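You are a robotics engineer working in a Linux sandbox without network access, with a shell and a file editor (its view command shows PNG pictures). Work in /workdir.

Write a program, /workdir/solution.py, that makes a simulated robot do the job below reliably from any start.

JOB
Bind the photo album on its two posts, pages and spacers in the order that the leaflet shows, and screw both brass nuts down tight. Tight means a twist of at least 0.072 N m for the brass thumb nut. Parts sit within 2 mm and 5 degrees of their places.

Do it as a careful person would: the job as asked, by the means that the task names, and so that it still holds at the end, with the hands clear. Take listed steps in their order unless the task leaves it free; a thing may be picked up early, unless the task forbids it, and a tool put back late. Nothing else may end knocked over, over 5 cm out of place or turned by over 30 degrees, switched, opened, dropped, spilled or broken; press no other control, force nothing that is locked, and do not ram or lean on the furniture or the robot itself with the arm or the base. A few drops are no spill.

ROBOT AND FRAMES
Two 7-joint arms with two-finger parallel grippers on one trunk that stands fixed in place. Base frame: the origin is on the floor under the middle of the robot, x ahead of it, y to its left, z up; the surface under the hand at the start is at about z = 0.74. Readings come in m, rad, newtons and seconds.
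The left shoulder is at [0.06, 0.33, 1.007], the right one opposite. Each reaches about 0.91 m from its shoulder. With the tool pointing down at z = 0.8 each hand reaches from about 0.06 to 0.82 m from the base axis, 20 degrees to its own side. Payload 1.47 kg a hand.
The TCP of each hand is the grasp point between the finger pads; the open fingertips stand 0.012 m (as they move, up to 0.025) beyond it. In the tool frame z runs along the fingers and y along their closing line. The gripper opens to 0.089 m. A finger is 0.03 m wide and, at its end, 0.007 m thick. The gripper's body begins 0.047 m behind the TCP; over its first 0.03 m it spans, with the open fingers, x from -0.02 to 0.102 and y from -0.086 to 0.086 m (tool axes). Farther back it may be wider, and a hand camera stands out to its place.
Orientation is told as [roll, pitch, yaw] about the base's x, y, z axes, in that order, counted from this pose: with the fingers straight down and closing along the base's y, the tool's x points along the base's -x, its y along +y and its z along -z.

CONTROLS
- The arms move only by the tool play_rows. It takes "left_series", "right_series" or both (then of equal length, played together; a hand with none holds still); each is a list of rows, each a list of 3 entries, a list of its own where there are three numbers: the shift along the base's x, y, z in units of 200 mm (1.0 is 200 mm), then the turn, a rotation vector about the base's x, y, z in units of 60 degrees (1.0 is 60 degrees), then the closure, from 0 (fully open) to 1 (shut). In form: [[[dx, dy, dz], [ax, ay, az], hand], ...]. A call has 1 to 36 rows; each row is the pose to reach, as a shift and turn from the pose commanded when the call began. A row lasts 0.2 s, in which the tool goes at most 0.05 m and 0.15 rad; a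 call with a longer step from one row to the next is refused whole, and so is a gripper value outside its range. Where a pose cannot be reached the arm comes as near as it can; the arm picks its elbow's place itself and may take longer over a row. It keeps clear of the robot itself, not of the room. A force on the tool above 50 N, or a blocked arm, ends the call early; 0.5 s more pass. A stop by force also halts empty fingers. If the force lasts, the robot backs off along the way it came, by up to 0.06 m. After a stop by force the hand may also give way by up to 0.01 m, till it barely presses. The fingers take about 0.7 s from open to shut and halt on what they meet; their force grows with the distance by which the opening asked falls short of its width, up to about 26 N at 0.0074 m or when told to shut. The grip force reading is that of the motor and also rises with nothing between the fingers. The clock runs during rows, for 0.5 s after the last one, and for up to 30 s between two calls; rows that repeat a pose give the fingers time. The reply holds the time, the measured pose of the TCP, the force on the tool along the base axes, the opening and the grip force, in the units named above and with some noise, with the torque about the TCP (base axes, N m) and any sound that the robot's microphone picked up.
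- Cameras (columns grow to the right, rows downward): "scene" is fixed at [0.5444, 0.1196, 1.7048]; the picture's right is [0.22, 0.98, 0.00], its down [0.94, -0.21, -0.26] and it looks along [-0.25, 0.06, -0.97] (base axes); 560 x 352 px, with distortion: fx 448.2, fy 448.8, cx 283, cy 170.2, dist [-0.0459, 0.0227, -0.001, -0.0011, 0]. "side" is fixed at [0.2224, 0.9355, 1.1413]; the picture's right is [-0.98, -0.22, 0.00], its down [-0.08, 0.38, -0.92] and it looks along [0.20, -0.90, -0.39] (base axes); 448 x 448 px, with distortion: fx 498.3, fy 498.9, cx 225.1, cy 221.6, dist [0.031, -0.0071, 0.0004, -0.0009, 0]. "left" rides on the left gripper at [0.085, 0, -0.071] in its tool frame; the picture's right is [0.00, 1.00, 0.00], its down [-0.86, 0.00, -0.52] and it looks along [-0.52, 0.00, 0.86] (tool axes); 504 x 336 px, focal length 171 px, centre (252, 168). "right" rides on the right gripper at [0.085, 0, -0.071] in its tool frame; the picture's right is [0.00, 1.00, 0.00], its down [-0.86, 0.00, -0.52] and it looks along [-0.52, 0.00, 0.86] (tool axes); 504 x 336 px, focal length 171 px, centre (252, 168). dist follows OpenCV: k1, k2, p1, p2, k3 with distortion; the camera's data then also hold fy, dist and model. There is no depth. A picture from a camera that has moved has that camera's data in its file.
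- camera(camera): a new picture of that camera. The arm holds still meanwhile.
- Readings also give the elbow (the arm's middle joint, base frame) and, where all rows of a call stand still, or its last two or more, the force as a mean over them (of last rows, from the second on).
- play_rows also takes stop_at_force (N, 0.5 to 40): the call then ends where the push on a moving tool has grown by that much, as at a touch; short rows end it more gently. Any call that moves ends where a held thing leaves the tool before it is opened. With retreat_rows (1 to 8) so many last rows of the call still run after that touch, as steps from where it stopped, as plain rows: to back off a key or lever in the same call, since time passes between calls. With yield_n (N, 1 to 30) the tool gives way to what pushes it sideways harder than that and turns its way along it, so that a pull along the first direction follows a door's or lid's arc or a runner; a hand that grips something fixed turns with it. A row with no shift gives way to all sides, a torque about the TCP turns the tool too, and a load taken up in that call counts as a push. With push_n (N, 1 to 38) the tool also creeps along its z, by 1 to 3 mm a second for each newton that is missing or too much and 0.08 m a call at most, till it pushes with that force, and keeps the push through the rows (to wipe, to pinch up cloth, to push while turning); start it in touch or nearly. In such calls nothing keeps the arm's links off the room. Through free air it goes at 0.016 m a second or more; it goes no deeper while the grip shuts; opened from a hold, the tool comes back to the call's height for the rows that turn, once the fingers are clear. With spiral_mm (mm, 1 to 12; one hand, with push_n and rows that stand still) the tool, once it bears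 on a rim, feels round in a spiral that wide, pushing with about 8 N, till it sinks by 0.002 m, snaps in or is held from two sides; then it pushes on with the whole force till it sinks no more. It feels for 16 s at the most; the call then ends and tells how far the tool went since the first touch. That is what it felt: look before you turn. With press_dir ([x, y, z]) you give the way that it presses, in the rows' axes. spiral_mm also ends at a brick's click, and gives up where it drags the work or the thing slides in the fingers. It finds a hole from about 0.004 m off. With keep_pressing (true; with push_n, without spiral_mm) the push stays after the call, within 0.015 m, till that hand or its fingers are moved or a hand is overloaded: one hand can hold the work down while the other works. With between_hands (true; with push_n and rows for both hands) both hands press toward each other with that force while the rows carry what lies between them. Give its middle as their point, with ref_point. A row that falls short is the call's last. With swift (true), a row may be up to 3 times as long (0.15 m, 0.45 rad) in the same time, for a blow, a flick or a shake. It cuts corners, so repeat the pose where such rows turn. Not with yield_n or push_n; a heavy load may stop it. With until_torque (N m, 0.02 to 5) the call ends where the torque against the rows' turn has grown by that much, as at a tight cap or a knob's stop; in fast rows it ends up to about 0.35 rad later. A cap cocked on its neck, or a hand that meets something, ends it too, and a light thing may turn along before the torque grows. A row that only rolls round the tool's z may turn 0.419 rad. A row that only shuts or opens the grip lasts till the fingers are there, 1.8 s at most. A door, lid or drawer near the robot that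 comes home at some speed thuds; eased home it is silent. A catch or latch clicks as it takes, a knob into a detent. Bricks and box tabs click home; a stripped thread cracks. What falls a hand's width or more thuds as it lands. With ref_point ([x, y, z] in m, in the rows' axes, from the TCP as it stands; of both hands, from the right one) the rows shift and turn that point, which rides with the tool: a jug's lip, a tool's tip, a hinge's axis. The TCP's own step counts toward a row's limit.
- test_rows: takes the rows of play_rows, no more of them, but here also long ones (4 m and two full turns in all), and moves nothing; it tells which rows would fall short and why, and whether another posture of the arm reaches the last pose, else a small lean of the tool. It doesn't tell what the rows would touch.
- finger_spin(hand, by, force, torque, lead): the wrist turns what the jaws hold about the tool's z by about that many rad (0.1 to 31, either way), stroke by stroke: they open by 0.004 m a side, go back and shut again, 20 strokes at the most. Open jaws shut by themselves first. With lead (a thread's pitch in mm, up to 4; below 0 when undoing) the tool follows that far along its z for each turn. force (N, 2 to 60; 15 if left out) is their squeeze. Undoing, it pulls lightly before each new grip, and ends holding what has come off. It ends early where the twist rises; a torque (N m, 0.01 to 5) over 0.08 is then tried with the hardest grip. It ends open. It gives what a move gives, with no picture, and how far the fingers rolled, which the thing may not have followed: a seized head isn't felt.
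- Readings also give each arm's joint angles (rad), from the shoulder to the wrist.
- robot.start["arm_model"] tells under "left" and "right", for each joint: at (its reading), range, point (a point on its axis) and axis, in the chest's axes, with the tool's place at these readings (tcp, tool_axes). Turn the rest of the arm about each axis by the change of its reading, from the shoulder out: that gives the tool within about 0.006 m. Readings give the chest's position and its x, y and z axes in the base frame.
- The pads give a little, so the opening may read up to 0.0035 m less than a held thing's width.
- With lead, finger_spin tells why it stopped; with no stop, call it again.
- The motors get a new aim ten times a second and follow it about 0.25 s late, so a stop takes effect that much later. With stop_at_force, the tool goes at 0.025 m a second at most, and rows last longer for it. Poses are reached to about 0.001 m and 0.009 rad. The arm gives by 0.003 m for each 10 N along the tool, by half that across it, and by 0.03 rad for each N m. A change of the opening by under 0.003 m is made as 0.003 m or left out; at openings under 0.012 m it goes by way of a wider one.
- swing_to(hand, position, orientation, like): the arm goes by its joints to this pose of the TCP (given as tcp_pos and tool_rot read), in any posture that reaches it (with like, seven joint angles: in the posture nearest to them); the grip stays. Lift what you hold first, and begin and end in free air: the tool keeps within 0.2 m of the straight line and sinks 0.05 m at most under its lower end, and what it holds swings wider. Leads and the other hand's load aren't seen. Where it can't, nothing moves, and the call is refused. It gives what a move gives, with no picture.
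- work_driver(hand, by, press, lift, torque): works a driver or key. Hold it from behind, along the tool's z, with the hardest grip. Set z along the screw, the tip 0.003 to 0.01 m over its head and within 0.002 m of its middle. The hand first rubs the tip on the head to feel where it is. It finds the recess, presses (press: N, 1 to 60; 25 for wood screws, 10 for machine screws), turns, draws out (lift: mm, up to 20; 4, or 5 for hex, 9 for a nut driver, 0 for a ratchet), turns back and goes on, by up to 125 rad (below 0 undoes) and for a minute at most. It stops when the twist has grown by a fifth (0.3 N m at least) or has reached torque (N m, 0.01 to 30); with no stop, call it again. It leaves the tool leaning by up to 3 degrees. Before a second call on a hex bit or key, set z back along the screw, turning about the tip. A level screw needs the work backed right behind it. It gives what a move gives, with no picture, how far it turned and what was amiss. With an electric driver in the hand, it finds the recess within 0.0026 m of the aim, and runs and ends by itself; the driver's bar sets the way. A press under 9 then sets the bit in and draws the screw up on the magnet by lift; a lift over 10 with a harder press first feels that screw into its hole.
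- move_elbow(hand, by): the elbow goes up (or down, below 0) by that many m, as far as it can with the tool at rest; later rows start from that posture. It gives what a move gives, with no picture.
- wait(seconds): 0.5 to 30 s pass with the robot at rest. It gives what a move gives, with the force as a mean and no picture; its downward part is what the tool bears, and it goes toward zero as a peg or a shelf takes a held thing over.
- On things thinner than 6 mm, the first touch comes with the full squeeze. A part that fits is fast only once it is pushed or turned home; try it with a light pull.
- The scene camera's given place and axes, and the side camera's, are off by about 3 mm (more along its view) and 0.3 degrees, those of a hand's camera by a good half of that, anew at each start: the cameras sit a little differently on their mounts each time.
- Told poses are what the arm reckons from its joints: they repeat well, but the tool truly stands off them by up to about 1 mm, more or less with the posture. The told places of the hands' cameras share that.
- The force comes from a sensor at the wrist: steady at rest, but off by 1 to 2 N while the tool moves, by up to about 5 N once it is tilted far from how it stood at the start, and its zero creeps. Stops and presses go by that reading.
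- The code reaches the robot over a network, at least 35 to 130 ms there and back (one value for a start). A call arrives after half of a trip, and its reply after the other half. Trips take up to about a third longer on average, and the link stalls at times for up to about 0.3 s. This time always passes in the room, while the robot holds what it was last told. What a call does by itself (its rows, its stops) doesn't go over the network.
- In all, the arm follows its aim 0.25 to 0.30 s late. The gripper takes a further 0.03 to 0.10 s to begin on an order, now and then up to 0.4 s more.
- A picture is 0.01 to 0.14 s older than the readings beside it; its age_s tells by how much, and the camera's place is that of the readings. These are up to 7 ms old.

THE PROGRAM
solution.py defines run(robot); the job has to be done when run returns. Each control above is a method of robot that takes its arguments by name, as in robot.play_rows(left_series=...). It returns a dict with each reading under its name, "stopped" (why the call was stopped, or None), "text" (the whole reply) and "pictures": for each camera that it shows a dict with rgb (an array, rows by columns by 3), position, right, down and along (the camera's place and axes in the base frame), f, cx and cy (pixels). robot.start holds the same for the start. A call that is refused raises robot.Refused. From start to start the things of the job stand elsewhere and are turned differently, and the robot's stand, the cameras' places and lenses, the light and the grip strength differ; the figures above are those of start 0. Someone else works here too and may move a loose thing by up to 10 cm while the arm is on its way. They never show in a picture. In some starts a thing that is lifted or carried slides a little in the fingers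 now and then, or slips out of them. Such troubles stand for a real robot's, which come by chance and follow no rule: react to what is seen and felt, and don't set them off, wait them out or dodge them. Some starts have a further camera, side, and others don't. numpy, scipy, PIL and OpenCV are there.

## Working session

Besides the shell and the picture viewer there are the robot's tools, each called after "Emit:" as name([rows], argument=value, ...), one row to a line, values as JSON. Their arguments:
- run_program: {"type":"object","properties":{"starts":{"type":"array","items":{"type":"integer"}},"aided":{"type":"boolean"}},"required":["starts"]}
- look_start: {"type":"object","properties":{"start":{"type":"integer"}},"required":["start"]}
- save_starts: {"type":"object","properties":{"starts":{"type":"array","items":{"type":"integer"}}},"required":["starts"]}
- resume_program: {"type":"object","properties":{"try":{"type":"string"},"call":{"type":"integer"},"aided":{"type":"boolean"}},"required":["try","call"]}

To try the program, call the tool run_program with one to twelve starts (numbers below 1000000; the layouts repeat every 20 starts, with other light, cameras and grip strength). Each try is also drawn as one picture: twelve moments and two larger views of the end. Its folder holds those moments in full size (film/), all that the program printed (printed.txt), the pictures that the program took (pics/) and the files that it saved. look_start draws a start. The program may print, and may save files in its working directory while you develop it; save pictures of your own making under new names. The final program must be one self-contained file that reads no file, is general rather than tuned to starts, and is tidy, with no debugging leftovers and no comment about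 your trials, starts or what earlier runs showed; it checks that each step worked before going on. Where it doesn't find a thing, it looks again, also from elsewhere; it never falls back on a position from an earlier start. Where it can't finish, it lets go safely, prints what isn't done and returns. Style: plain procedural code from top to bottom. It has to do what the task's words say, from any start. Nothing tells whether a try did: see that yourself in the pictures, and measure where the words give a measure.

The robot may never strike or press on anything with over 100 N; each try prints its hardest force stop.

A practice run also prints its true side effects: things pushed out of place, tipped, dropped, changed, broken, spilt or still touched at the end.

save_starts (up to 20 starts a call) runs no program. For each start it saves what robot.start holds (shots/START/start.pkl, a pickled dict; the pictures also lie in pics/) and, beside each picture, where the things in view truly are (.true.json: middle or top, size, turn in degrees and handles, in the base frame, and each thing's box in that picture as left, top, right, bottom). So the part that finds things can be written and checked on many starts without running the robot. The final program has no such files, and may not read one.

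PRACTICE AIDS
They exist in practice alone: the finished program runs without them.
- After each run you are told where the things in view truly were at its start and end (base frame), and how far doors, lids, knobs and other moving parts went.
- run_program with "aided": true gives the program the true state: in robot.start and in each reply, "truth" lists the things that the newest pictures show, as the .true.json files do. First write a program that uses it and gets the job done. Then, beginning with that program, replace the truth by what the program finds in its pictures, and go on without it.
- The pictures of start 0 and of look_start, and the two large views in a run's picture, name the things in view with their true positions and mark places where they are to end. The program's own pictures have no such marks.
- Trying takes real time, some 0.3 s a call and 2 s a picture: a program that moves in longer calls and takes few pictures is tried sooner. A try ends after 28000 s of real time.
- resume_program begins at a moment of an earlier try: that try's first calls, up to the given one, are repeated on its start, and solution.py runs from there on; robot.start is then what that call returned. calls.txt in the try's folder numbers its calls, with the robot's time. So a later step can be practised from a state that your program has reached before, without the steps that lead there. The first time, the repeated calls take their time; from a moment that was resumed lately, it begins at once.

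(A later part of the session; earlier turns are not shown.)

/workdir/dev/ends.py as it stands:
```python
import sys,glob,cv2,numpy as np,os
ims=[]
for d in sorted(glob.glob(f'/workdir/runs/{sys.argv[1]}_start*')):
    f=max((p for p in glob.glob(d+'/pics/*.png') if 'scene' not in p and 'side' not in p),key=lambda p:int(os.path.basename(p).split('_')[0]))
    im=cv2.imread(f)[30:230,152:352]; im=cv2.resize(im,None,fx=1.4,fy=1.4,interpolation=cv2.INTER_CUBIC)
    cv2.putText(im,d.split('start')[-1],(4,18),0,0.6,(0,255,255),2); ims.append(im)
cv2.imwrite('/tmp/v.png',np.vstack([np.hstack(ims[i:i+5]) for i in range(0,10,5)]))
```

Emit:
run_program(starts=[150,151,152,153,154,155,156,157,158,159])

```text
start 150: the program ran to its end; ended at 1020 s after 470 calls; force stops 0; side effects: none; picture: runs/060_start150/film.png
truly, at the start (base frame, m): album back middle [0.379, 0.067, 0.76], turned -118.0 degrees; lake page middle [0.529, 0.237, 0.759], turned -87.0 degrees; spacer strip middle [0.53, -0.075, 0.757], turned -90.0 degrees; poppies page middle [0.388, 0.34, 0.759], turned -87.0 degrees; spacer strip middle [0.475, -0.075, 0.757], turned -90.0 degrees; sunset page middle [0.524, 0.347, 0.759], turned -87.0 degrees; spacer strip middle [0.42, -0.075, 0.757], turned -90.0 degrees; daisies page middle [0.393, 0.23, 0.759], turned -87.0 degrees; album cover middle [0.485, -0.19, 0.756], turned -90.0 degrees; brass thumb nut middle [0.305, -0.252, 0.754], turned -122.0 degrees; brass thumb nut middle [0.563, 0.001, 0.747], turned 7.0 degrees; album page board middle [0.463, 0.289, 0.748], turned -87.0 degrees; album cover board middle [0.44, -0.135, 0.748], turned -90.0 degrees; photo album leaflet middle [0.745, 0.147, 0.873], turned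 -97.0 degrees; cardboard base middle [0.461, -0.343, 0.745], turned 90.0 degrees
truly, at the end (base frame, m): album back middle [0.392, 0.099, 0.76], turned -117.0 degrees; lake page middle [0.388, 0.101, 0.749], turned -116.0 degrees; spacer strip middle [0.434, 0.079, 0.761], turned -116.0 degrees; poppies page middle [0.388, 0.102, 0.754], turned -116.0 degrees; spacer strip middle [0.434, 0.078, 0.755], turned -116.0 degrees; sunset page middle [0.388, 0.102, 0.76], turned -117.0 degrees; spacer strip middle [0.434, 0.078, 0.75], turned -116.0 degrees; daisies page middle [0.387, 0.102, 0.765], turned -116.0 degrees; album cover middle [0.392, 0.1, 0.768], turned -117.0 degrees; brass thumb nut middle [0.426, 0.062, 0.778], turned -173.0 degrees; brass thumb nut middle [0.442, 0.094, 0.778], turned -141.0 degrees; cardboard base middle [0.461, -0.343, 0.745], turned 90.0 degrees; album cover board middle [0.44, -0.135, 0.748], turned -90.0 degrees; album page board middle [0.463, 0.289, 0.748], turned -87.0 degrees
The album is bound and both nuts are tight.

start 151: the program ran to its end; ended at 918 s after 389 calls; force stops 0; side effects: none; picture: runs/060_start151/film.png
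truly, at the start (base frame, m): album back middle [0.548, 0.169, 0.76], turned 151.0 degrees; lake page middle [0.553, 0.33, 0.759], turned -90.0 degrees; spacer strip middle [0.58, 0.025, 0.757], turned -90.0 degrees; poppies page middle [0.417, 0.44, 0.759], turned -90.0 degrees; spacer strip middle [0.525, 0.025, 0.757], turned -90.0 degrees; sunset page middle [0.553, 0.44, 0.759], turned -90.0 degrees; spacer strip middle [0.47, 0.025, 0.757], turned -90.0 degrees; daisies page middle [0.417, 0.33, 0.759], turned -90.0 degrees; album cover middle [0.535, -0.09, 0.756], turned -90.0 degrees; brass thumb nut middle [0.43, -0.126, 0.754], turned 15.0 degrees; brass thumb nut middle [0.352, 0.098, 0.746], turned 16.0 degrees; album cover board middle [0.49, -0.035, 0.748], turned -90.0 degrees; cardboard base middle [0.475, -0.245, 0.745], turned 94.0 degrees; album page board middle [0.49, 0.385, 0.748], turned -90.0 degrees
truly, at the end (base frame, m): album back middle [0.407, 0.207, 0.76], turned -115.0 degrees; lake page middle [0.403, 0.209, 0.749], turned -115.0 degrees; spacer strip middle [0.45, 0.187, 0.761], turned -115.0 degrees; poppies page middle [0.403, 0.209, 0.754], turned -115.0 degrees; spacer strip middle [0.45, 0.187, 0.75], turned -115.0 degrees; sunset page middle [0.403, 0.209, 0.76], turned -115.0 degrees; spacer strip middle [0.45, 0.187, 0.755], turned -115.0 degrees; daisies page middle [0.403, 0.209, 0.765], turned -115.0 degrees; album cover middle [0.407, 0.207, 0.768], turned -115.0 degrees; brass thumb nut middle [0.458, 0.203, 0.778], turned -36.0 degrees; brass thumb nut middle [0.442, 0.171, 0.778], turned 25.0 degrees; cardboard base middle [0.475, -0.245, 0.745], turned 94.0 degrees; album page board middle [0.49, 0.385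, 0.748], turned -90.0 degrees; album cover board middle [0.493, -0.036, 0.748], turned -90.0 degrees
The album is bound and both nuts are tight.

start 152: the program ran to its end; ended at 949 s after 403 calls; force stops 0; side effects: none; picture: runs/060_start152/film.png
truly, at the start (base frame, m): album back middle [0.56, 0.223, 0.76], turned 62.0 degrees; lake page middle [0.603, 0.38, 0.759], turned -90.0 degrees; spacer strip middle [0.625, 0.076, 0.757], turned -87.0 degrees; poppies page middle [0.467, 0.49, 0.759], turned -90.0 degrees; spacer strip middle [0.57, 0.073, 0.757], turned -87.0 degrees; sunset page middle [0.603, 0.49, 0.759], turned -90.0 degrees; spacer strip middle [0.515, 0.07, 0.757], turned -87.0 degrees; daisies page middle [0.467, 0.38, 0.759], turned -90.0 degrees; album cover middle [0.586, -0.041, 0.756], turned -87.0 degrees; brass thumb nut middle [0.576, -0.107, 0.754], turned 64.0 degrees; brass thumb nut middle [0.463, 0.021, 0.754], turned 135.0 degrees; cardboard base middle [0.538, -0.197, 0.745], turned 93.0 degrees; album cover board middle [0.538, 0.011, 0.748], turned -87.0 degrees; album page board middle [0.54, 0.435, 0.748], turned -90.0 degrees; photo album leaflet middle [0.819, 0.135, 0.873], turned -87.0 degrees
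truly, at the end (base frame, m): album back middle [0.404, 0.26, 0.76], turned -132.0 degrees; lake page middle [0.4, 0.264, 0.749], turned -131.0 degrees; spacer strip middle [0.439, 0.229, 0.75], turned -132.0 degrees; poppies page middle [0.4, 0.264, 0.754], turned -132.0 degrees; spacer strip middle [0.439, 0.229, 0.755], turned -132.0 degrees; sunset page middle [0.4, 0.263, 0.76], turned -132.0 degrees; spacer strip middle [0.439, 0.229, 0.761], turned -132.0 degrees; daisies page middle [0.401, 0.264, 0.765], turned -133.0 degrees; album cover middle [0.405, 0.261, 0.768], turned -132.0 degrees; brass thumb nut middle [0.451, 0.242, 0.778], turned -3.0 degrees; brass thumb nut middle [0.427, 0.215, 0.778], turned 65.0 degrees; album page board middle [0.54, 0.435, 0.748], turned -90.0 degrees; cardboard base middle [0.538, -0.197, 0.745], turned 93.0 degrees; album cover board middle [0.538, 0.011, 0.748], turned -87.0 degrees
The album is bound and both nuts are tight.

start 153: the program ran to its end; ended at 886 s after 395 calls; force stops 0; side effects: none; picture: runs/060_start153/film.png
truly, at the start (base frame, m): album back middle [0.413, 0.067, 0.76], turned -91.0 degrees; lake page middle [0.553, 0.23, 0.759], turned -90.0 degrees; spacer strip middle [0.58, -0.075, 0.757], turned -90.0 degrees; poppies page middle [0.417, 0.34, 0.759], turned -90.0 degrees; spacer strip middle [0.525, -0.075, 0.757], turned -90.0 degrees; sunset page middle [0.553, 0.34, 0.759], turned -90.0 degrees; spacer strip middle [0.47, -0.075, 0.757], turned -90.0 degrees; daisies page middle [0.417, 0.23, 0.759], turned -90.0 degrees; album cover middle [0.535, -0.19, 0.756], turned -90.0 degrees; brass thumb nut middle [0.353, -0.032, 0.754], turned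 -152.0 degrees; brass thumb nut middle [0.36, -0.166, 0.754], turned -66.0 degrees; cardboard base middle [0.491, -0.344, 0.745], turned 85.0 degrees; album page board middle [0.49, 0.285, 0.748], turned -90.0 degrees; album cover board middle [0.49, -0.135, 0.748], turned -90.0 degrees; photo album leaflet middle [0.777, 0.153, 0.873], turned -85.0 degrees
truly, at the end (base frame, m): album back middle [0.411, 0.106, 0.76], turned -111.0 degrees; lake page middle [0.407, 0.108, 0.749], turned -110.0 degrees; spacer strip middle [0.455, 0.09, 0.75], turned -110.0 degrees; poppies page middle [0.406, 0.108, 0.754], turned -110.0 degrees; spacer strip middle [0.455, 0.09, 0.761], turned -110.0 degrees; sunset page middle [0.406, 0.108, 0.76], turned -110.0 degrees; spacer strip middle [0.455, 0.089, 0.755], turned -110.0 degrees; daisies page middle [0.407, 0.108, 0.765], turned -111.0 degrees; album cover middle [0.411, 0.107, 0.768], turned -111.0 degrees; brass thumb nut middle [0.449, 0.073, 0.778], turned 162.0 degrees; brass thumb nut middle [0.462, 0.106, 0.778], turned -114.0 degrees; cardboard base middle [0.491, -0.344, 0.745], turned 85.0 degrees; album cover board middle [0.49, -0.135, 0.748], turned -90.0 degrees; album page board middle [0.49, 0.285, 0.748], turned -90.0 degrees
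The album is bound and both nuts are tight.

start 154: the program ran to its end; ended at 1043 s after 493 calls; force stops 0; side effects: none; picture: runs/060_start154/film.png
truly, at the start (base frame, m): album back middle [0.423, 0.039, 0.76], turned 114.0 degrees; lake page middle [0.503, 0.18, 0.759], turned -90.0 degrees; spacer strip middle [0.53, -0.125, 0.757], turned -90.0 degrees; poppies page middle [0.367, 0.29, 0.759], turned -90.0 degrees; spacer strip middle [0.475, -0.125, 0.757], turned -90.0 degrees; sunset page middle [0.503, 0.29, 0.759], turned -90.0 degrees; spacer strip middle [0.42, -0.125, 0.757], turned -90.0 degrees; daisies page middle [0.367, 0.18, 0.759], turned -90.0 degrees; album cover middle [0.485, -0.24, 0.756], turned -90.0 degrees; brass thumb nut middle [0.29, -0.208, 0.746], turned -121.0 degrees; brass thumb nut middle [0.293, -0.297, 0.746], turned 26.0 degrees; cardboard base middle [0.454, -0.4, 0.745], turned 89.0 degrees; album cover board middle [0.44, -0.185, 0.748], turned -90.0 degrees; photo album leaflet middle [0.767, 0.028, 0.873], turned -106.0 degrees; album page board middle [0.44, 0.235, 0.748], turned -90.0 degrees
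truly, at the end (base frame, m): album back middle [0.359, 0.053, 0.76], turned -121.0 degrees; lake page middle [0.355, 0.054, 0.749], turned -121.0 degrees; spacer strip middle [0.399, 0.029, 0.761], turned -121.0 degrees; poppies page middle [0.355, 0.055, 0.754], turned -121.0 degrees; spacer strip middle [0.399, 0.029, 0.75], turned -120.0 degrees; sunset page middle [0.355, 0.055, 0.76], turned -121.0 degrees; spacer strip middle [0.399, 0.029, 0.755], turned -121.0 degrees; daisies page middle [0.355, 0.055, 0.765], turned -121.0 degrees; album cover middle [0.359, 0.053, 0.768], turned -121.0 degrees; brass thumb nut middle [0.408, 0.044, 0.778], turned -173.0 degrees; brass thumb nut middle [0.39, 0.013, 0.778], turned -45.0 degrees; cardboard base middle [0.454, -0.4, 0.745], turned 89.0 degrees; album cover board middle [0.44, -0.185, 0.748], turned -90.0 degrees; album page board middle [0.44, 0.235, 0.748], turned -90.0 degrees
A nut: stopped in row 6 (right hand): the held thing left the tool; the commanded pose is now the measured one.
The album is bound and both nuts are tight.

start 155: the program ran to its end; ended at 888 s after 400 calls; force stops 0; side effects: none; picture: runs/060_start155/film.png
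truly, at the start (base frame, m): album back middle [0.367, 0.122, 0.76], turned 105.0 degrees; lake page middle [0.503, 0.28, 0.759], turned -90.0 degrees; spacer strip middle [0.53, -0.025, 0.757], turned -90.0 degrees; poppies page middle [0.367, 0.39, 0.759], turned -90.0 degrees; spacer strip middle [0.475, -0.025, 0.757], turned -90.0 degrees; sunset page middle [0.503, 0.39, 0.759], turned -90.0 degrees; spacer strip middle [0.42, -0.025, 0.757], turned -90.0 degrees; daisies page middle [0.367, 0.28, 0.759], turned -90.0 degrees; album cover middle [0.485, -0.14, 0.756], turned -90.0 degrees; brass thumb nut middle [0.461, -0.192, 0.754], turned 126.0 degrees; brass thumb nut middle [0.326, -0.029, 0.754], turned -95.0 degrees; album cover board middle [0.44, -0.085, 0.748], turned -90.0 degrees; album page board middle [0.44, 0.335, 0.748], turned -90.0 degrees; cardboard base middle [0.457, -0.292, 0.745], turned 96.0 degrees; photo album leaflet middle [0.778, 0.158, 0.873], turned -89.0 degrees
truly, at the end (base frame, m): album back middle [0.357, 0.154, 0.76], turned -116.0 degrees; lake page middle [0.353, 0.156, 0.749], turned -116.0 degrees; spacer strip middle [0.399, 0.133, 0.755], turned -116.0 degrees; poppies page middle [0.352, 0.156, 0.754], turned -116.0 degrees; spacer strip middle [0.399, 0.134, 0.761], turned -116.0 degrees; sunset page middle [0.353, 0.157, 0.76], turned -116.0 degrees; spacer strip middle [0.399, 0.133, 0.75], turned -116.0 degrees; daisies page middle [0.353, 0.157, 0.765], turned -116.0 degrees; album cover middle [0.358, 0.155, 0.768], turned -116.0 degrees; brass thumb nut middle [0.392, 0.117, 0.778], turned 69.0 degrees; brass thumb nut middle [0.407, 0.149, 0.778], turned -153.0 degrees; cardboard base middle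 [0.457, -0.292, 0.745], turned 96.0 degrees; album page board middle [0.44, 0.335, 0.748], turned -90.0 degrees; album cover board middle [0.44, -0.085, 0.748], turned -90.0 degrees
The album is bound and both nuts are tight.

start 156: the program ran to its end; ended at 1151 s after 594 calls; force stops 0; side effects: none; picture: runs/060_start156/film.png
truly, at the start (base frame, m): album back middle [0.475, 0.123, 0.76], turned -98.0 degrees; lake page middle [0.553, 0.28, 0.759], turned -90.0 degrees; spacer strip middle [0.58, -0.025, 0.757], turned -90.0 degrees; poppies page middle [0.417, 0.39, 0.759], turned -90.0 degrees; spacer strip middle [0.525, -0.025, 0.757], turned -90.0 degrees; sunset page middle [0.553, 0.39, 0.759], turned -90.0 degrees; spacer strip middle [0.47, -0.025, 0.757], turned -90.0 degrees; daisies page middle [0.417, 0.28, 0.759], turned -90.0 degrees; album cover middle [0.535, -0.14, 0.756], turned -90.0 degrees; brass thumb nut middle [0.327, -0.137, 0.746], turned 146.0 degrees; brass thumb nut middle [0.405, -0.168, 0.754], turned 60.0 degrees; cardboard base middle [0.515, -0.296, 0.745], turned 83.0 degrees; album cover board middle [0.49, -0.085, 0.748], turned -90.0 degrees; album page board middle [0.49, 0.335, 0.748], turned -90.0 degrees; photo album leaflet middle [0.776, 0.051, 0.873], turned -86.0 degrees
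truly, at the end (base frame, m): album back middle [0.407, 0.154, 0.76], turned -114.0 degrees; lake page middle [0.403, 0.156, 0.749], turned -113.0 degrees; spacer strip middle [0.451, 0.135, 0.75], turned -113.0 degrees; poppies page middle [0.402, 0.156, 0.754], turned -114.0 degrees; spacer strip middle [0.45, 0.136, 0.755], turned -114.0 degrees; sunset page middle [0.403, 0.156, 0.76], turned -114.0 degrees; spacer strip middle [0.45, 0.136, 0.761], turned -114.0 degrees; daisies page middle [0.403, 0.157, 0.765], turned -114.0 degrees; album cover middle [0.408, 0.155, 0.768], turned -114.0 degrees; brass thumb nut middle [0.443, 0.119, 0.778], turned 177.0 degrees; brass thumb nut middle [0.458, 0.152, 0.778], turned 9.0 degrees; cardboard base middle [0.515, -0.296, 0.745], turned 83.0 degrees; album page board middle [0.49, 0.336, 0.748], turned -90.0 degrees; album cover board middle [0.49, -0.085, 0.748], turned -90.0 degrees
The cover: stopped in row 10 (right hand): the held thing left the tool; the commanded pose is now the measured one.
The cover: the fingers came down on something.
A nut: stopped in row 10 (right hand): the held thing left the tool; the commanded pose is now the measured one.
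The album is bound and both nuts are tight.

start 157: the program ran to its end; ended at 1001 s after 438 calls; force stops 0; side effects: none; picture: runs/060_start157/film.png
truly, at the start (base frame, m): album back middle [0.341, 0.025, 0.76], turned 18.0 degrees; lake page middle [0.453, 0.18, 0.759], turned -90.0 degrees; spacer strip middle [0.48, -0.125, 0.757], turned -90.0 degrees; poppies page middle [0.317, 0.29, 0.759], turned -90.0 degrees; spacer strip middle [0.425, -0.125, 0.757], turned -90.0 degrees; sunset page middle [0.453, 0.29, 0.759], turned -90.0 degrees; spacer strip middle [0.37, -0.125, 0.757], turned -90.0 degrees; daisies page middle [0.317, 0.18, 0.759], turned -90.0 degrees; album cover middle [0.435, -0.24, 0.756], turned -90.0 degrees; brass thumb nut middle [0.426, -0.175, 0.754], turned -164.0 degrees; brass thumb nut middle [0.42, -0.32, 0.746], turned 138.0 degrees; photo album leaflet middle [0.716, -0.04, 0.873], turned -90.0 degrees; cardboard base middle [0.438, -0.394, 0.745], turned 90.0 degrees; album page board middle [0.39, 0.235, 0.748], turned -90.0 degrees; album cover board middle [0.39, -0.185, 0.748], turned -90.0 degrees
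truly, at the end (base frame, m): album back middle [0.301, 0.051, 0.76], turned -117.0 degrees; lake page middle [0.296, 0.053, 0.749], turned -117.0 degrees; spacer strip middle [0.343, 0.03, 0.761], turned -117.0 degrees; poppies page middle [0.296, 0.053, 0.754], turned -117.0 degrees; spacer strip middle [0.343, 0.029, 0.755], turned -117.0 degrees; sunset page middle [0.296, 0.053, 0.76], turned -116.0 degrees; spacer strip middle [0.343, 0.03, 0.75], turned -117.0 degrees; daisies page middle [0.296, 0.054, 0.765], turned -117.0 degrees; album cover middle [0.301, 0.051, 0.768], turned -117.0 degrees; brass thumb nut middle [0.334, 0.014, 0.778], turned 145.0 degrees; brass thumb nut middle [0.351, 0.046, 0.778], turned 177.0 degrees; cardboard base middle [0.438, -0.394, 0.745], turned 90.0 degrees; album cover board middle [0.39, -0.185, 0.748], turned -90.0 degrees; album page board middle [0.39, 0.235, 0.748], turned -90.0 degrees; photo album leaflet middle [0.716, -0.04, 0.873], turned -90.0 degrees
The album is bound and both nuts are tight.

start 158: the program ran to its end; ended at 897 s after 400 calls; force stops 0; side effects: none; picture: runs/060_start158/film.png
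truly, at the start (base frame, m): album back middle [0.418, 0.17, 0.76], turned 56.0 degrees; lake page middle [0.553, 0.33, 0.759], turned -90.0 degrees; spacer strip middle [0.591, 0.018, 0.757], turned -92.0 degrees; poppies page middle [0.417, 0.44, 0.759], turned -90.0 degrees; spacer strip middle [0.536, 0.019, 0.757], turned -92.0 degrees; sunset page middle [0.553, 0.44, 0.759], turned -90.0 degrees; spacer strip middle [0.481, 0.021, 0.757], turned -92.0 degrees; daisies page middle [0.417, 0.33, 0.759], turned -90.0 degrees; album cover middle [0.542, -0.096, 0.756], turned -92.0 degrees; brass thumb nut middle [0.438, 0.043, 0.754], turned -11.0 degrees; brass thumb nut middle [0.364, 0.086, 0.754], turned 27.0 degrees; album page board middle [0.49, 0.385, 0.748], turned -90.0 degrees; photo album leaflet middle [0.806, 0.206, 0.873], turned -82.0 degrees; album cover board middle [0.499, -0.04, 0.748], turned -92.0 degrees; cardboard base middle [0.478, -0.246, 0.745], turned 88.0 degrees
truly, at the end (base frame, m): album back middle [0.411, 0.206, 0.76], turned -112.0 degrees; lake page middle [0.406, 0.207, 0.749], turned -111.0 degrees; spacer strip middle [0.454, 0.188, 0.755], turned -111.0 degrees; poppies page middle [0.406, 0.207, 0.754], turned -111.0 degrees; spacer strip middle [0.454, 0.188, 0.75], turned -111.0 degrees; sunset page middle [0.406, 0.208, 0.76], turned -111.0 degrees; spacer strip middle [0.454, 0.188, 0.761], turned -111.0 degrees; daisies page middle [0.406, 0.208, 0.765], turned -112.0 degrees; album cover middle [0.411, 0.206, 0.768], turned -112.0 degrees; brass thumb nut middle [0.461, 0.205, 0.778], turned -64.0 degrees; brass thumb nut middle [0.448, 0.172, 0.778], turned -24.0 degrees; cardboard base middle [0.478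, -0.246, 0.745], turned 88.0 degrees; album page board middle [0.49, 0.385, 0.748], turned -90.0 degrees; album cover board middle [0.499, -0.04, 0.748], turned -92.0 degrees
The album is bound and both nuts are tight.

start 159: the program ran to its end; ended at 960 s after 442 calls; force stops 0; side effects: none; picture: runs/060_start159/film.png
truly, at the start (base frame, m): album back middle [0.438, 0.122, 0.76], turned -19.0 degrees; lake page middle [0.453, 0.28, 0.759], turned -90.0 degrees; spacer strip middle [0.48, -0.025, 0.757], turned -90.0 degrees; poppies page middle [0.317, 0.39, 0.759], turned -90.0 degrees; spacer strip middle [0.425, -0.025, 0.757], turned -90.0 degrees; sunset page middle [0.453, 0.39, 0.759], turned -90.0 degrees; spacer strip middle [0.37, -0.025, 0.757], turned -90.0 degrees; daisies page middle [0.317, 0.28, 0.759], turned -90.0 degrees; album cover middle [0.435, -0.14, 0.756], turned -90.0 degrees; brass thumb nut middle [0.349, -0.151, 0.754], turned 134.0 degrees; brass thumb nut middle [0.292, -0.232, 0.746], turned 34.0 degrees; photo album leaflet middle [0.672, 0.159, 0.873], turned -87.0 degrees; album page board middle [0.39, 0.335, 0.748], turned -90.0 degrees; album cover board middle [0.39, -0.085, 0.748], turned -90.0 degrees; cardboard base middle [0.373, -0.298, 0.745], turned 91.0 degrees
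truly, at the end (base frame, m): album back middle [0.299, 0.158, 0.76], turned -114.0 degrees; lake page middle [0.294, 0.16, 0.749], turned -114.0 degrees; spacer strip middle [0.342, 0.139, 0.761], turned -114.0 degrees; poppies page middle [0.295, 0.16, 0.754], turned -114.0 degrees; spacer strip middle [0.342, 0.139, 0.755], turned -114.0 degrees; sunset page middle [0.295, 0.16, 0.76], turned -114.0 degrees; spacer strip middle [0.342, 0.139, 0.75], turned -114.0 degrees; daisies page middle [0.295, 0.161, 0.765], turned -114.0 degrees; album cover middle [0.3, 0.159, 0.768], turned -114.0 degrees; brass thumb nut middle [0.35, 0.155, 0.778], turned 81.0 degrees; brass thumb nut middle [0.335, 0.122, 0.778], turned 138.0 degrees; cardboard base middle [0.373, -0.298, 0.745], turned 91.0 degrees; album page board middle [0.39, 0.336, 0.748], turned -90.0 degrees; album cover board middle [0.39, -0.085, 0.748], turned -90.0 degrees; photo album leaflet middle [0.672, 0.159, 0.873], turned -87.0 degrees
The album is bound and both nuts are tight.
```

```bash
cd /workdir && python3 dev/ends.py 060 && cmp solution.py dev/final_v5.py && echo same; grep -n "open(\|np.load\|imread\|pickle\|truth" solution.py | head
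```

```text
same
```

View /tmp/v.png

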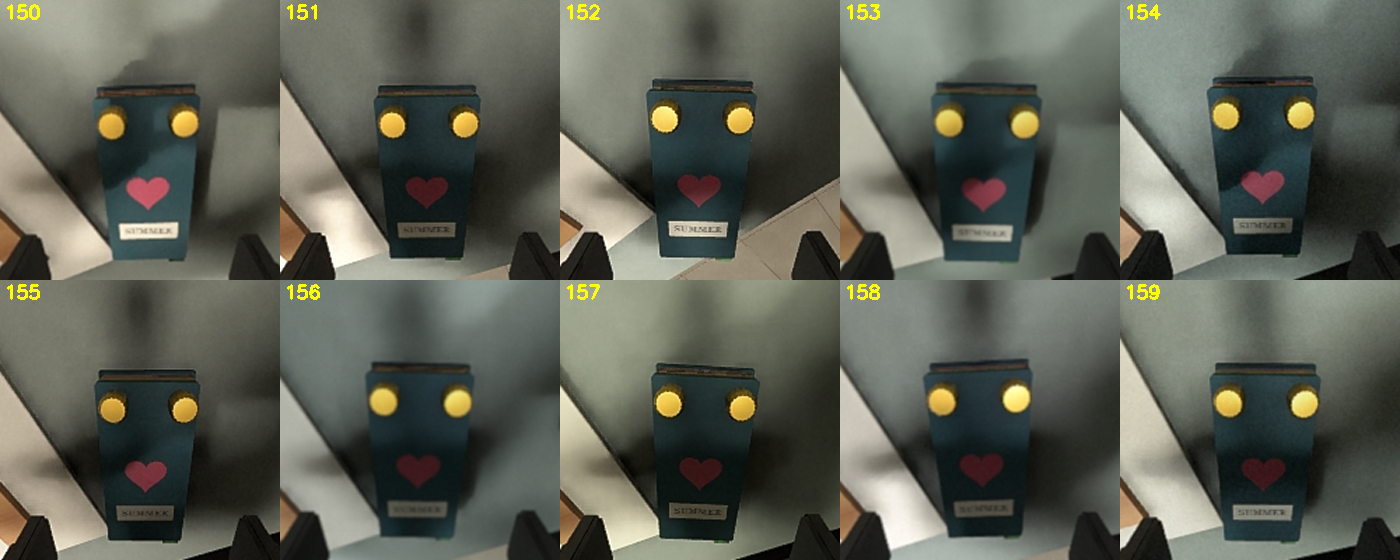

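```bash
cd /workdir && for d in runs/059_* runs/060_*; do echo "== $d: $(tr '\n' '|' < $d/printed.txt | cut -c1-420)"; done; grep -n -i "tight" solution.py | head -30
```

```text
== runs/059_start140: The album is bound and both nuts are tight.|
== runs/059_start141: The album is bound and both nuts are tight.|
== runs/059_start142: The album is bound and both nuts are tight.|
== runs/059_start143: The album is bound and both nuts are tight.|
== runs/059_start144: The album is bound and both nuts are tight.|
== runs/059_start145: The album is bound and both nuts are tight.|
== runs/059_start146: The album is bound and both nuts are tight.|
== runs/059_start147: The album is bound and both nuts are tight.|
== runs/059_start148: The album: stopped in row 5 (left hand): the held thing left the tool; the commanded pose is now the measured one.|The green: stopped in row 5 (left hand): the held thing left the tool; the commanded pose is now the measured one.|The album is bound and both nuts are tight.|
== runs/059_start149: The red: the holes did not go over the posts.|The album is bound and both nuts are tight.|
== runs/060_start150: The album is bound and both nuts are tight.|
== runs/060_start151: The album is bound and both nuts are tight.|
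== runs/060_start152: The album is bound and both nuts are tight.|
== runs/060_start153: The album is bound and both nuts are tight.|
== runs/060_start154: A nut: stopped in row 6 (right hand): the held thing left the tool; the commanded pose is now the measured one.|The album is bound and both nuts are tight.|
== runs/060_start155: The album is bound and both nuts are tight.|
== runs/060_start156: The cover: stopped in row 10 (right hand): the held thing left the tool; the commanded pose is now the measured one.|The cover: the fingers came down on something.|A nut: stopped in row 10 (right hand): the held thing left the tool; the commanded pose is now the measured one.|The album is bound and both nuts are tight.|
== runs/060_start157: The album is bound and both nuts are tight.|
== runs/060_start158: The album is bound and both nuts are tight.|
== runs/060_start159: The album is bound and both nuts are tight.|
66:# Twists (N m) at which a nut is tightened, in turn, till one is reached.
1441:    hole to that side. The costlier ways only serve to get it out of a tight place.
1644:def tighten(side):
1647:    The first twists tried may be more than the pads can pass on; they then slip with the nut as tight as they get it.
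1653:            tight = any(spin(1.2, twist, 60, screwing_height(0))[1] for twist in TWISTS)
1656:            tight = False
1658:        if tight:
1660:    raise Failed("it did not come tight")
1696:    steps += [("tighten the %s nut" % name, tighten, (side,)) for name, side in (("first", 1), ("second", -1))]
1701:        print("The album is bound and both nuts are tight.")
```

```bash
cd /workdir && sed -n 64,68p solution.py; sed -n 1585,1705p solution.py
```

```text
          (-0.8, -0.8), (0.8, 0.8))

# Twists (N m) at which a nut is tightened, in turn, till one is reached.
TWISTS = (0.125, 0.11, 0.1, 0.09, 0.085, 0.085)


def run_down(lift):
    """Turn the held nut, lift mm above the cover, till it should be home. Tells whether that was felt."""
    for _ in range(10):
        next_lift = max(lift - 5 / (2 * PI) * THREAD_PITCH, 0)
        rolled, home = spin(5, 0.085, 15 if next_lift > 1 else 60, screwing_height(next_lift))
        lift -= rolled / (2 * PI) * THREAD_PITCH
        if home:
            break
    let_go("right")
    return home


def nut_lift(side):
    """How far (mm) the nut on a post stands above the cover; None if there is none on it."""
    state["posts"][side] = "unknown"
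    refind_album("right")
    pics, seat = look_along("right", state["album"]), state["album"] @ frame(nut_seat(side) * MM)
    nut, share = max((fit(pics, seat @ frame(lift * MM * UP), lambda eye: nut_edges(eye, True), (1.5, 1.5, 2, 0, 0, 0),
                          (4, 2.5, 1.5)) for lift in (0, 3, 6, 9)), key=lambda result: result[1])
    rim = place_of(nut, [arc(NUT_HEIGHT / 2 * UP, 5, np.arange(16) * PI / 8)[:, :3]])
    teal = np.mean([sample(likeness(pic, "teal"), project(pic, rim)).mean() for pic in pics])
    if share > 0.55 and teal < 0.1 and apart(nut[:3, 3], seat[:3, 3]) < 3 * MM:
        return (nut[2, 3] - seat[2, 3]) / MM
    state["posts"][side] = "bare"
    return None


def take_anew(side, lift):
    """Take the nut on a post squarely between the right fingers."""
    goal = over(state["album"] @ frame(nut_seat(side) * MM), 0, screwing_height(lift))
    travel("right", at_height(goal, TRAVEL))
    grasp("right", goal, 14.5, 9)


def add_nut(side):
    """Screw a nut down on a post. One that is left part way is taken again from there."""
    lift = None
    for _ in range(8):
        if lift is None and not is_in_place():
            place_album()
        hold = fetch_nut() if lift is None else None
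        try:
            if lift is None:
                put_on_post(hold, side)
            else:
                take_anew(side, lift)
            home = run_down(lift or THREAD_LENGTH)
        except Failed as trouble:
            print("A nut: %s." % trouble)
            home = False
            attempt(release_nut if lift is None else let_go, "right")
        lift = nut_lift(side)
        if lift is not None and lift < (4 if home else 2):
            state["posts"][side] = "capped"
            return
    raise Failed("it could not be screwed on")


def tighten(side):
    """Take a nut anew and twist it with the hardest grip till the wrist feels well over the twist asked.

    The first twists tried may be more than the pads can pass on; they then slip with the nut as tight as they get it.
    """
    for _ in range(4):
        refind_album("right")
        try:
            take_anew(side, 0)
            tight = any(spin(1.2, twist, 60, screwing_height(0))[1] for twist in TWISTS)
        except Failed as trouble:
            print("A nut: %s." % trouble)
            tight = False
        attempt(let_go, "right")
        if tight:
            return
    raise Failed("it did not come tight")


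# ---------------------------------------------------------------- the job

def start_up(robot):
    start = robot.start
    state.clear()
    state.update(robot=robot, now=start, model=start["arm_model"], gap={hand: FULL_GAP for hand in HANDS},
                 mount={}, balance={}, stack=[], posts={1: "bare", -1: "bare"}, lost={}, taken=[], nuts=[])
    state["aim"] = {hand: measured(hand) for hand in HANDS}
    for hand in HANDS:
        calibrate(hand, prepare(hand, start))


def set_out():
    state["boards"] = find_boards()
    state["place"] = binding_place()
    place_album()


def clear_hands():
    for hand in HANDS:
        try:
            if is_holding(hand) or state["aim"][hand][2, 3] < TRAVEL - 0.02:
                put_down(hand)
            park(hand)
        except Failed as trouble:
            print("The %s hand could not be taken clear: %s." % (hand, trouble))


def run(robot):
    start_up(robot)
    steps = [("lay out the album's back", set_out, ())]
    steps += [("thread on the " + part + " page" * (part in PAGES), add_part, (part,)) for part in ORDER]
    steps += [("screw on the %s nut" % name, add_nut, (side,)) for name, side in (("first", 1), ("second", -1))]
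    steps += [("tighten the %s nut" % name, tighten, (side,)) for name, side in (("first", 1), ("second", -1))]
    try:
        while steps:
            steps[0][1](*steps[0][2])
            steps.pop(0)
        print("The album is bound and both nuts are tight.")
    except Failed as trouble:
        print("Could not %s: %s." % (steps[0][0], trouble))
        print("Not done: " + "; ".join(step[0] for step in steps) + ".")
    clear_hands()
```

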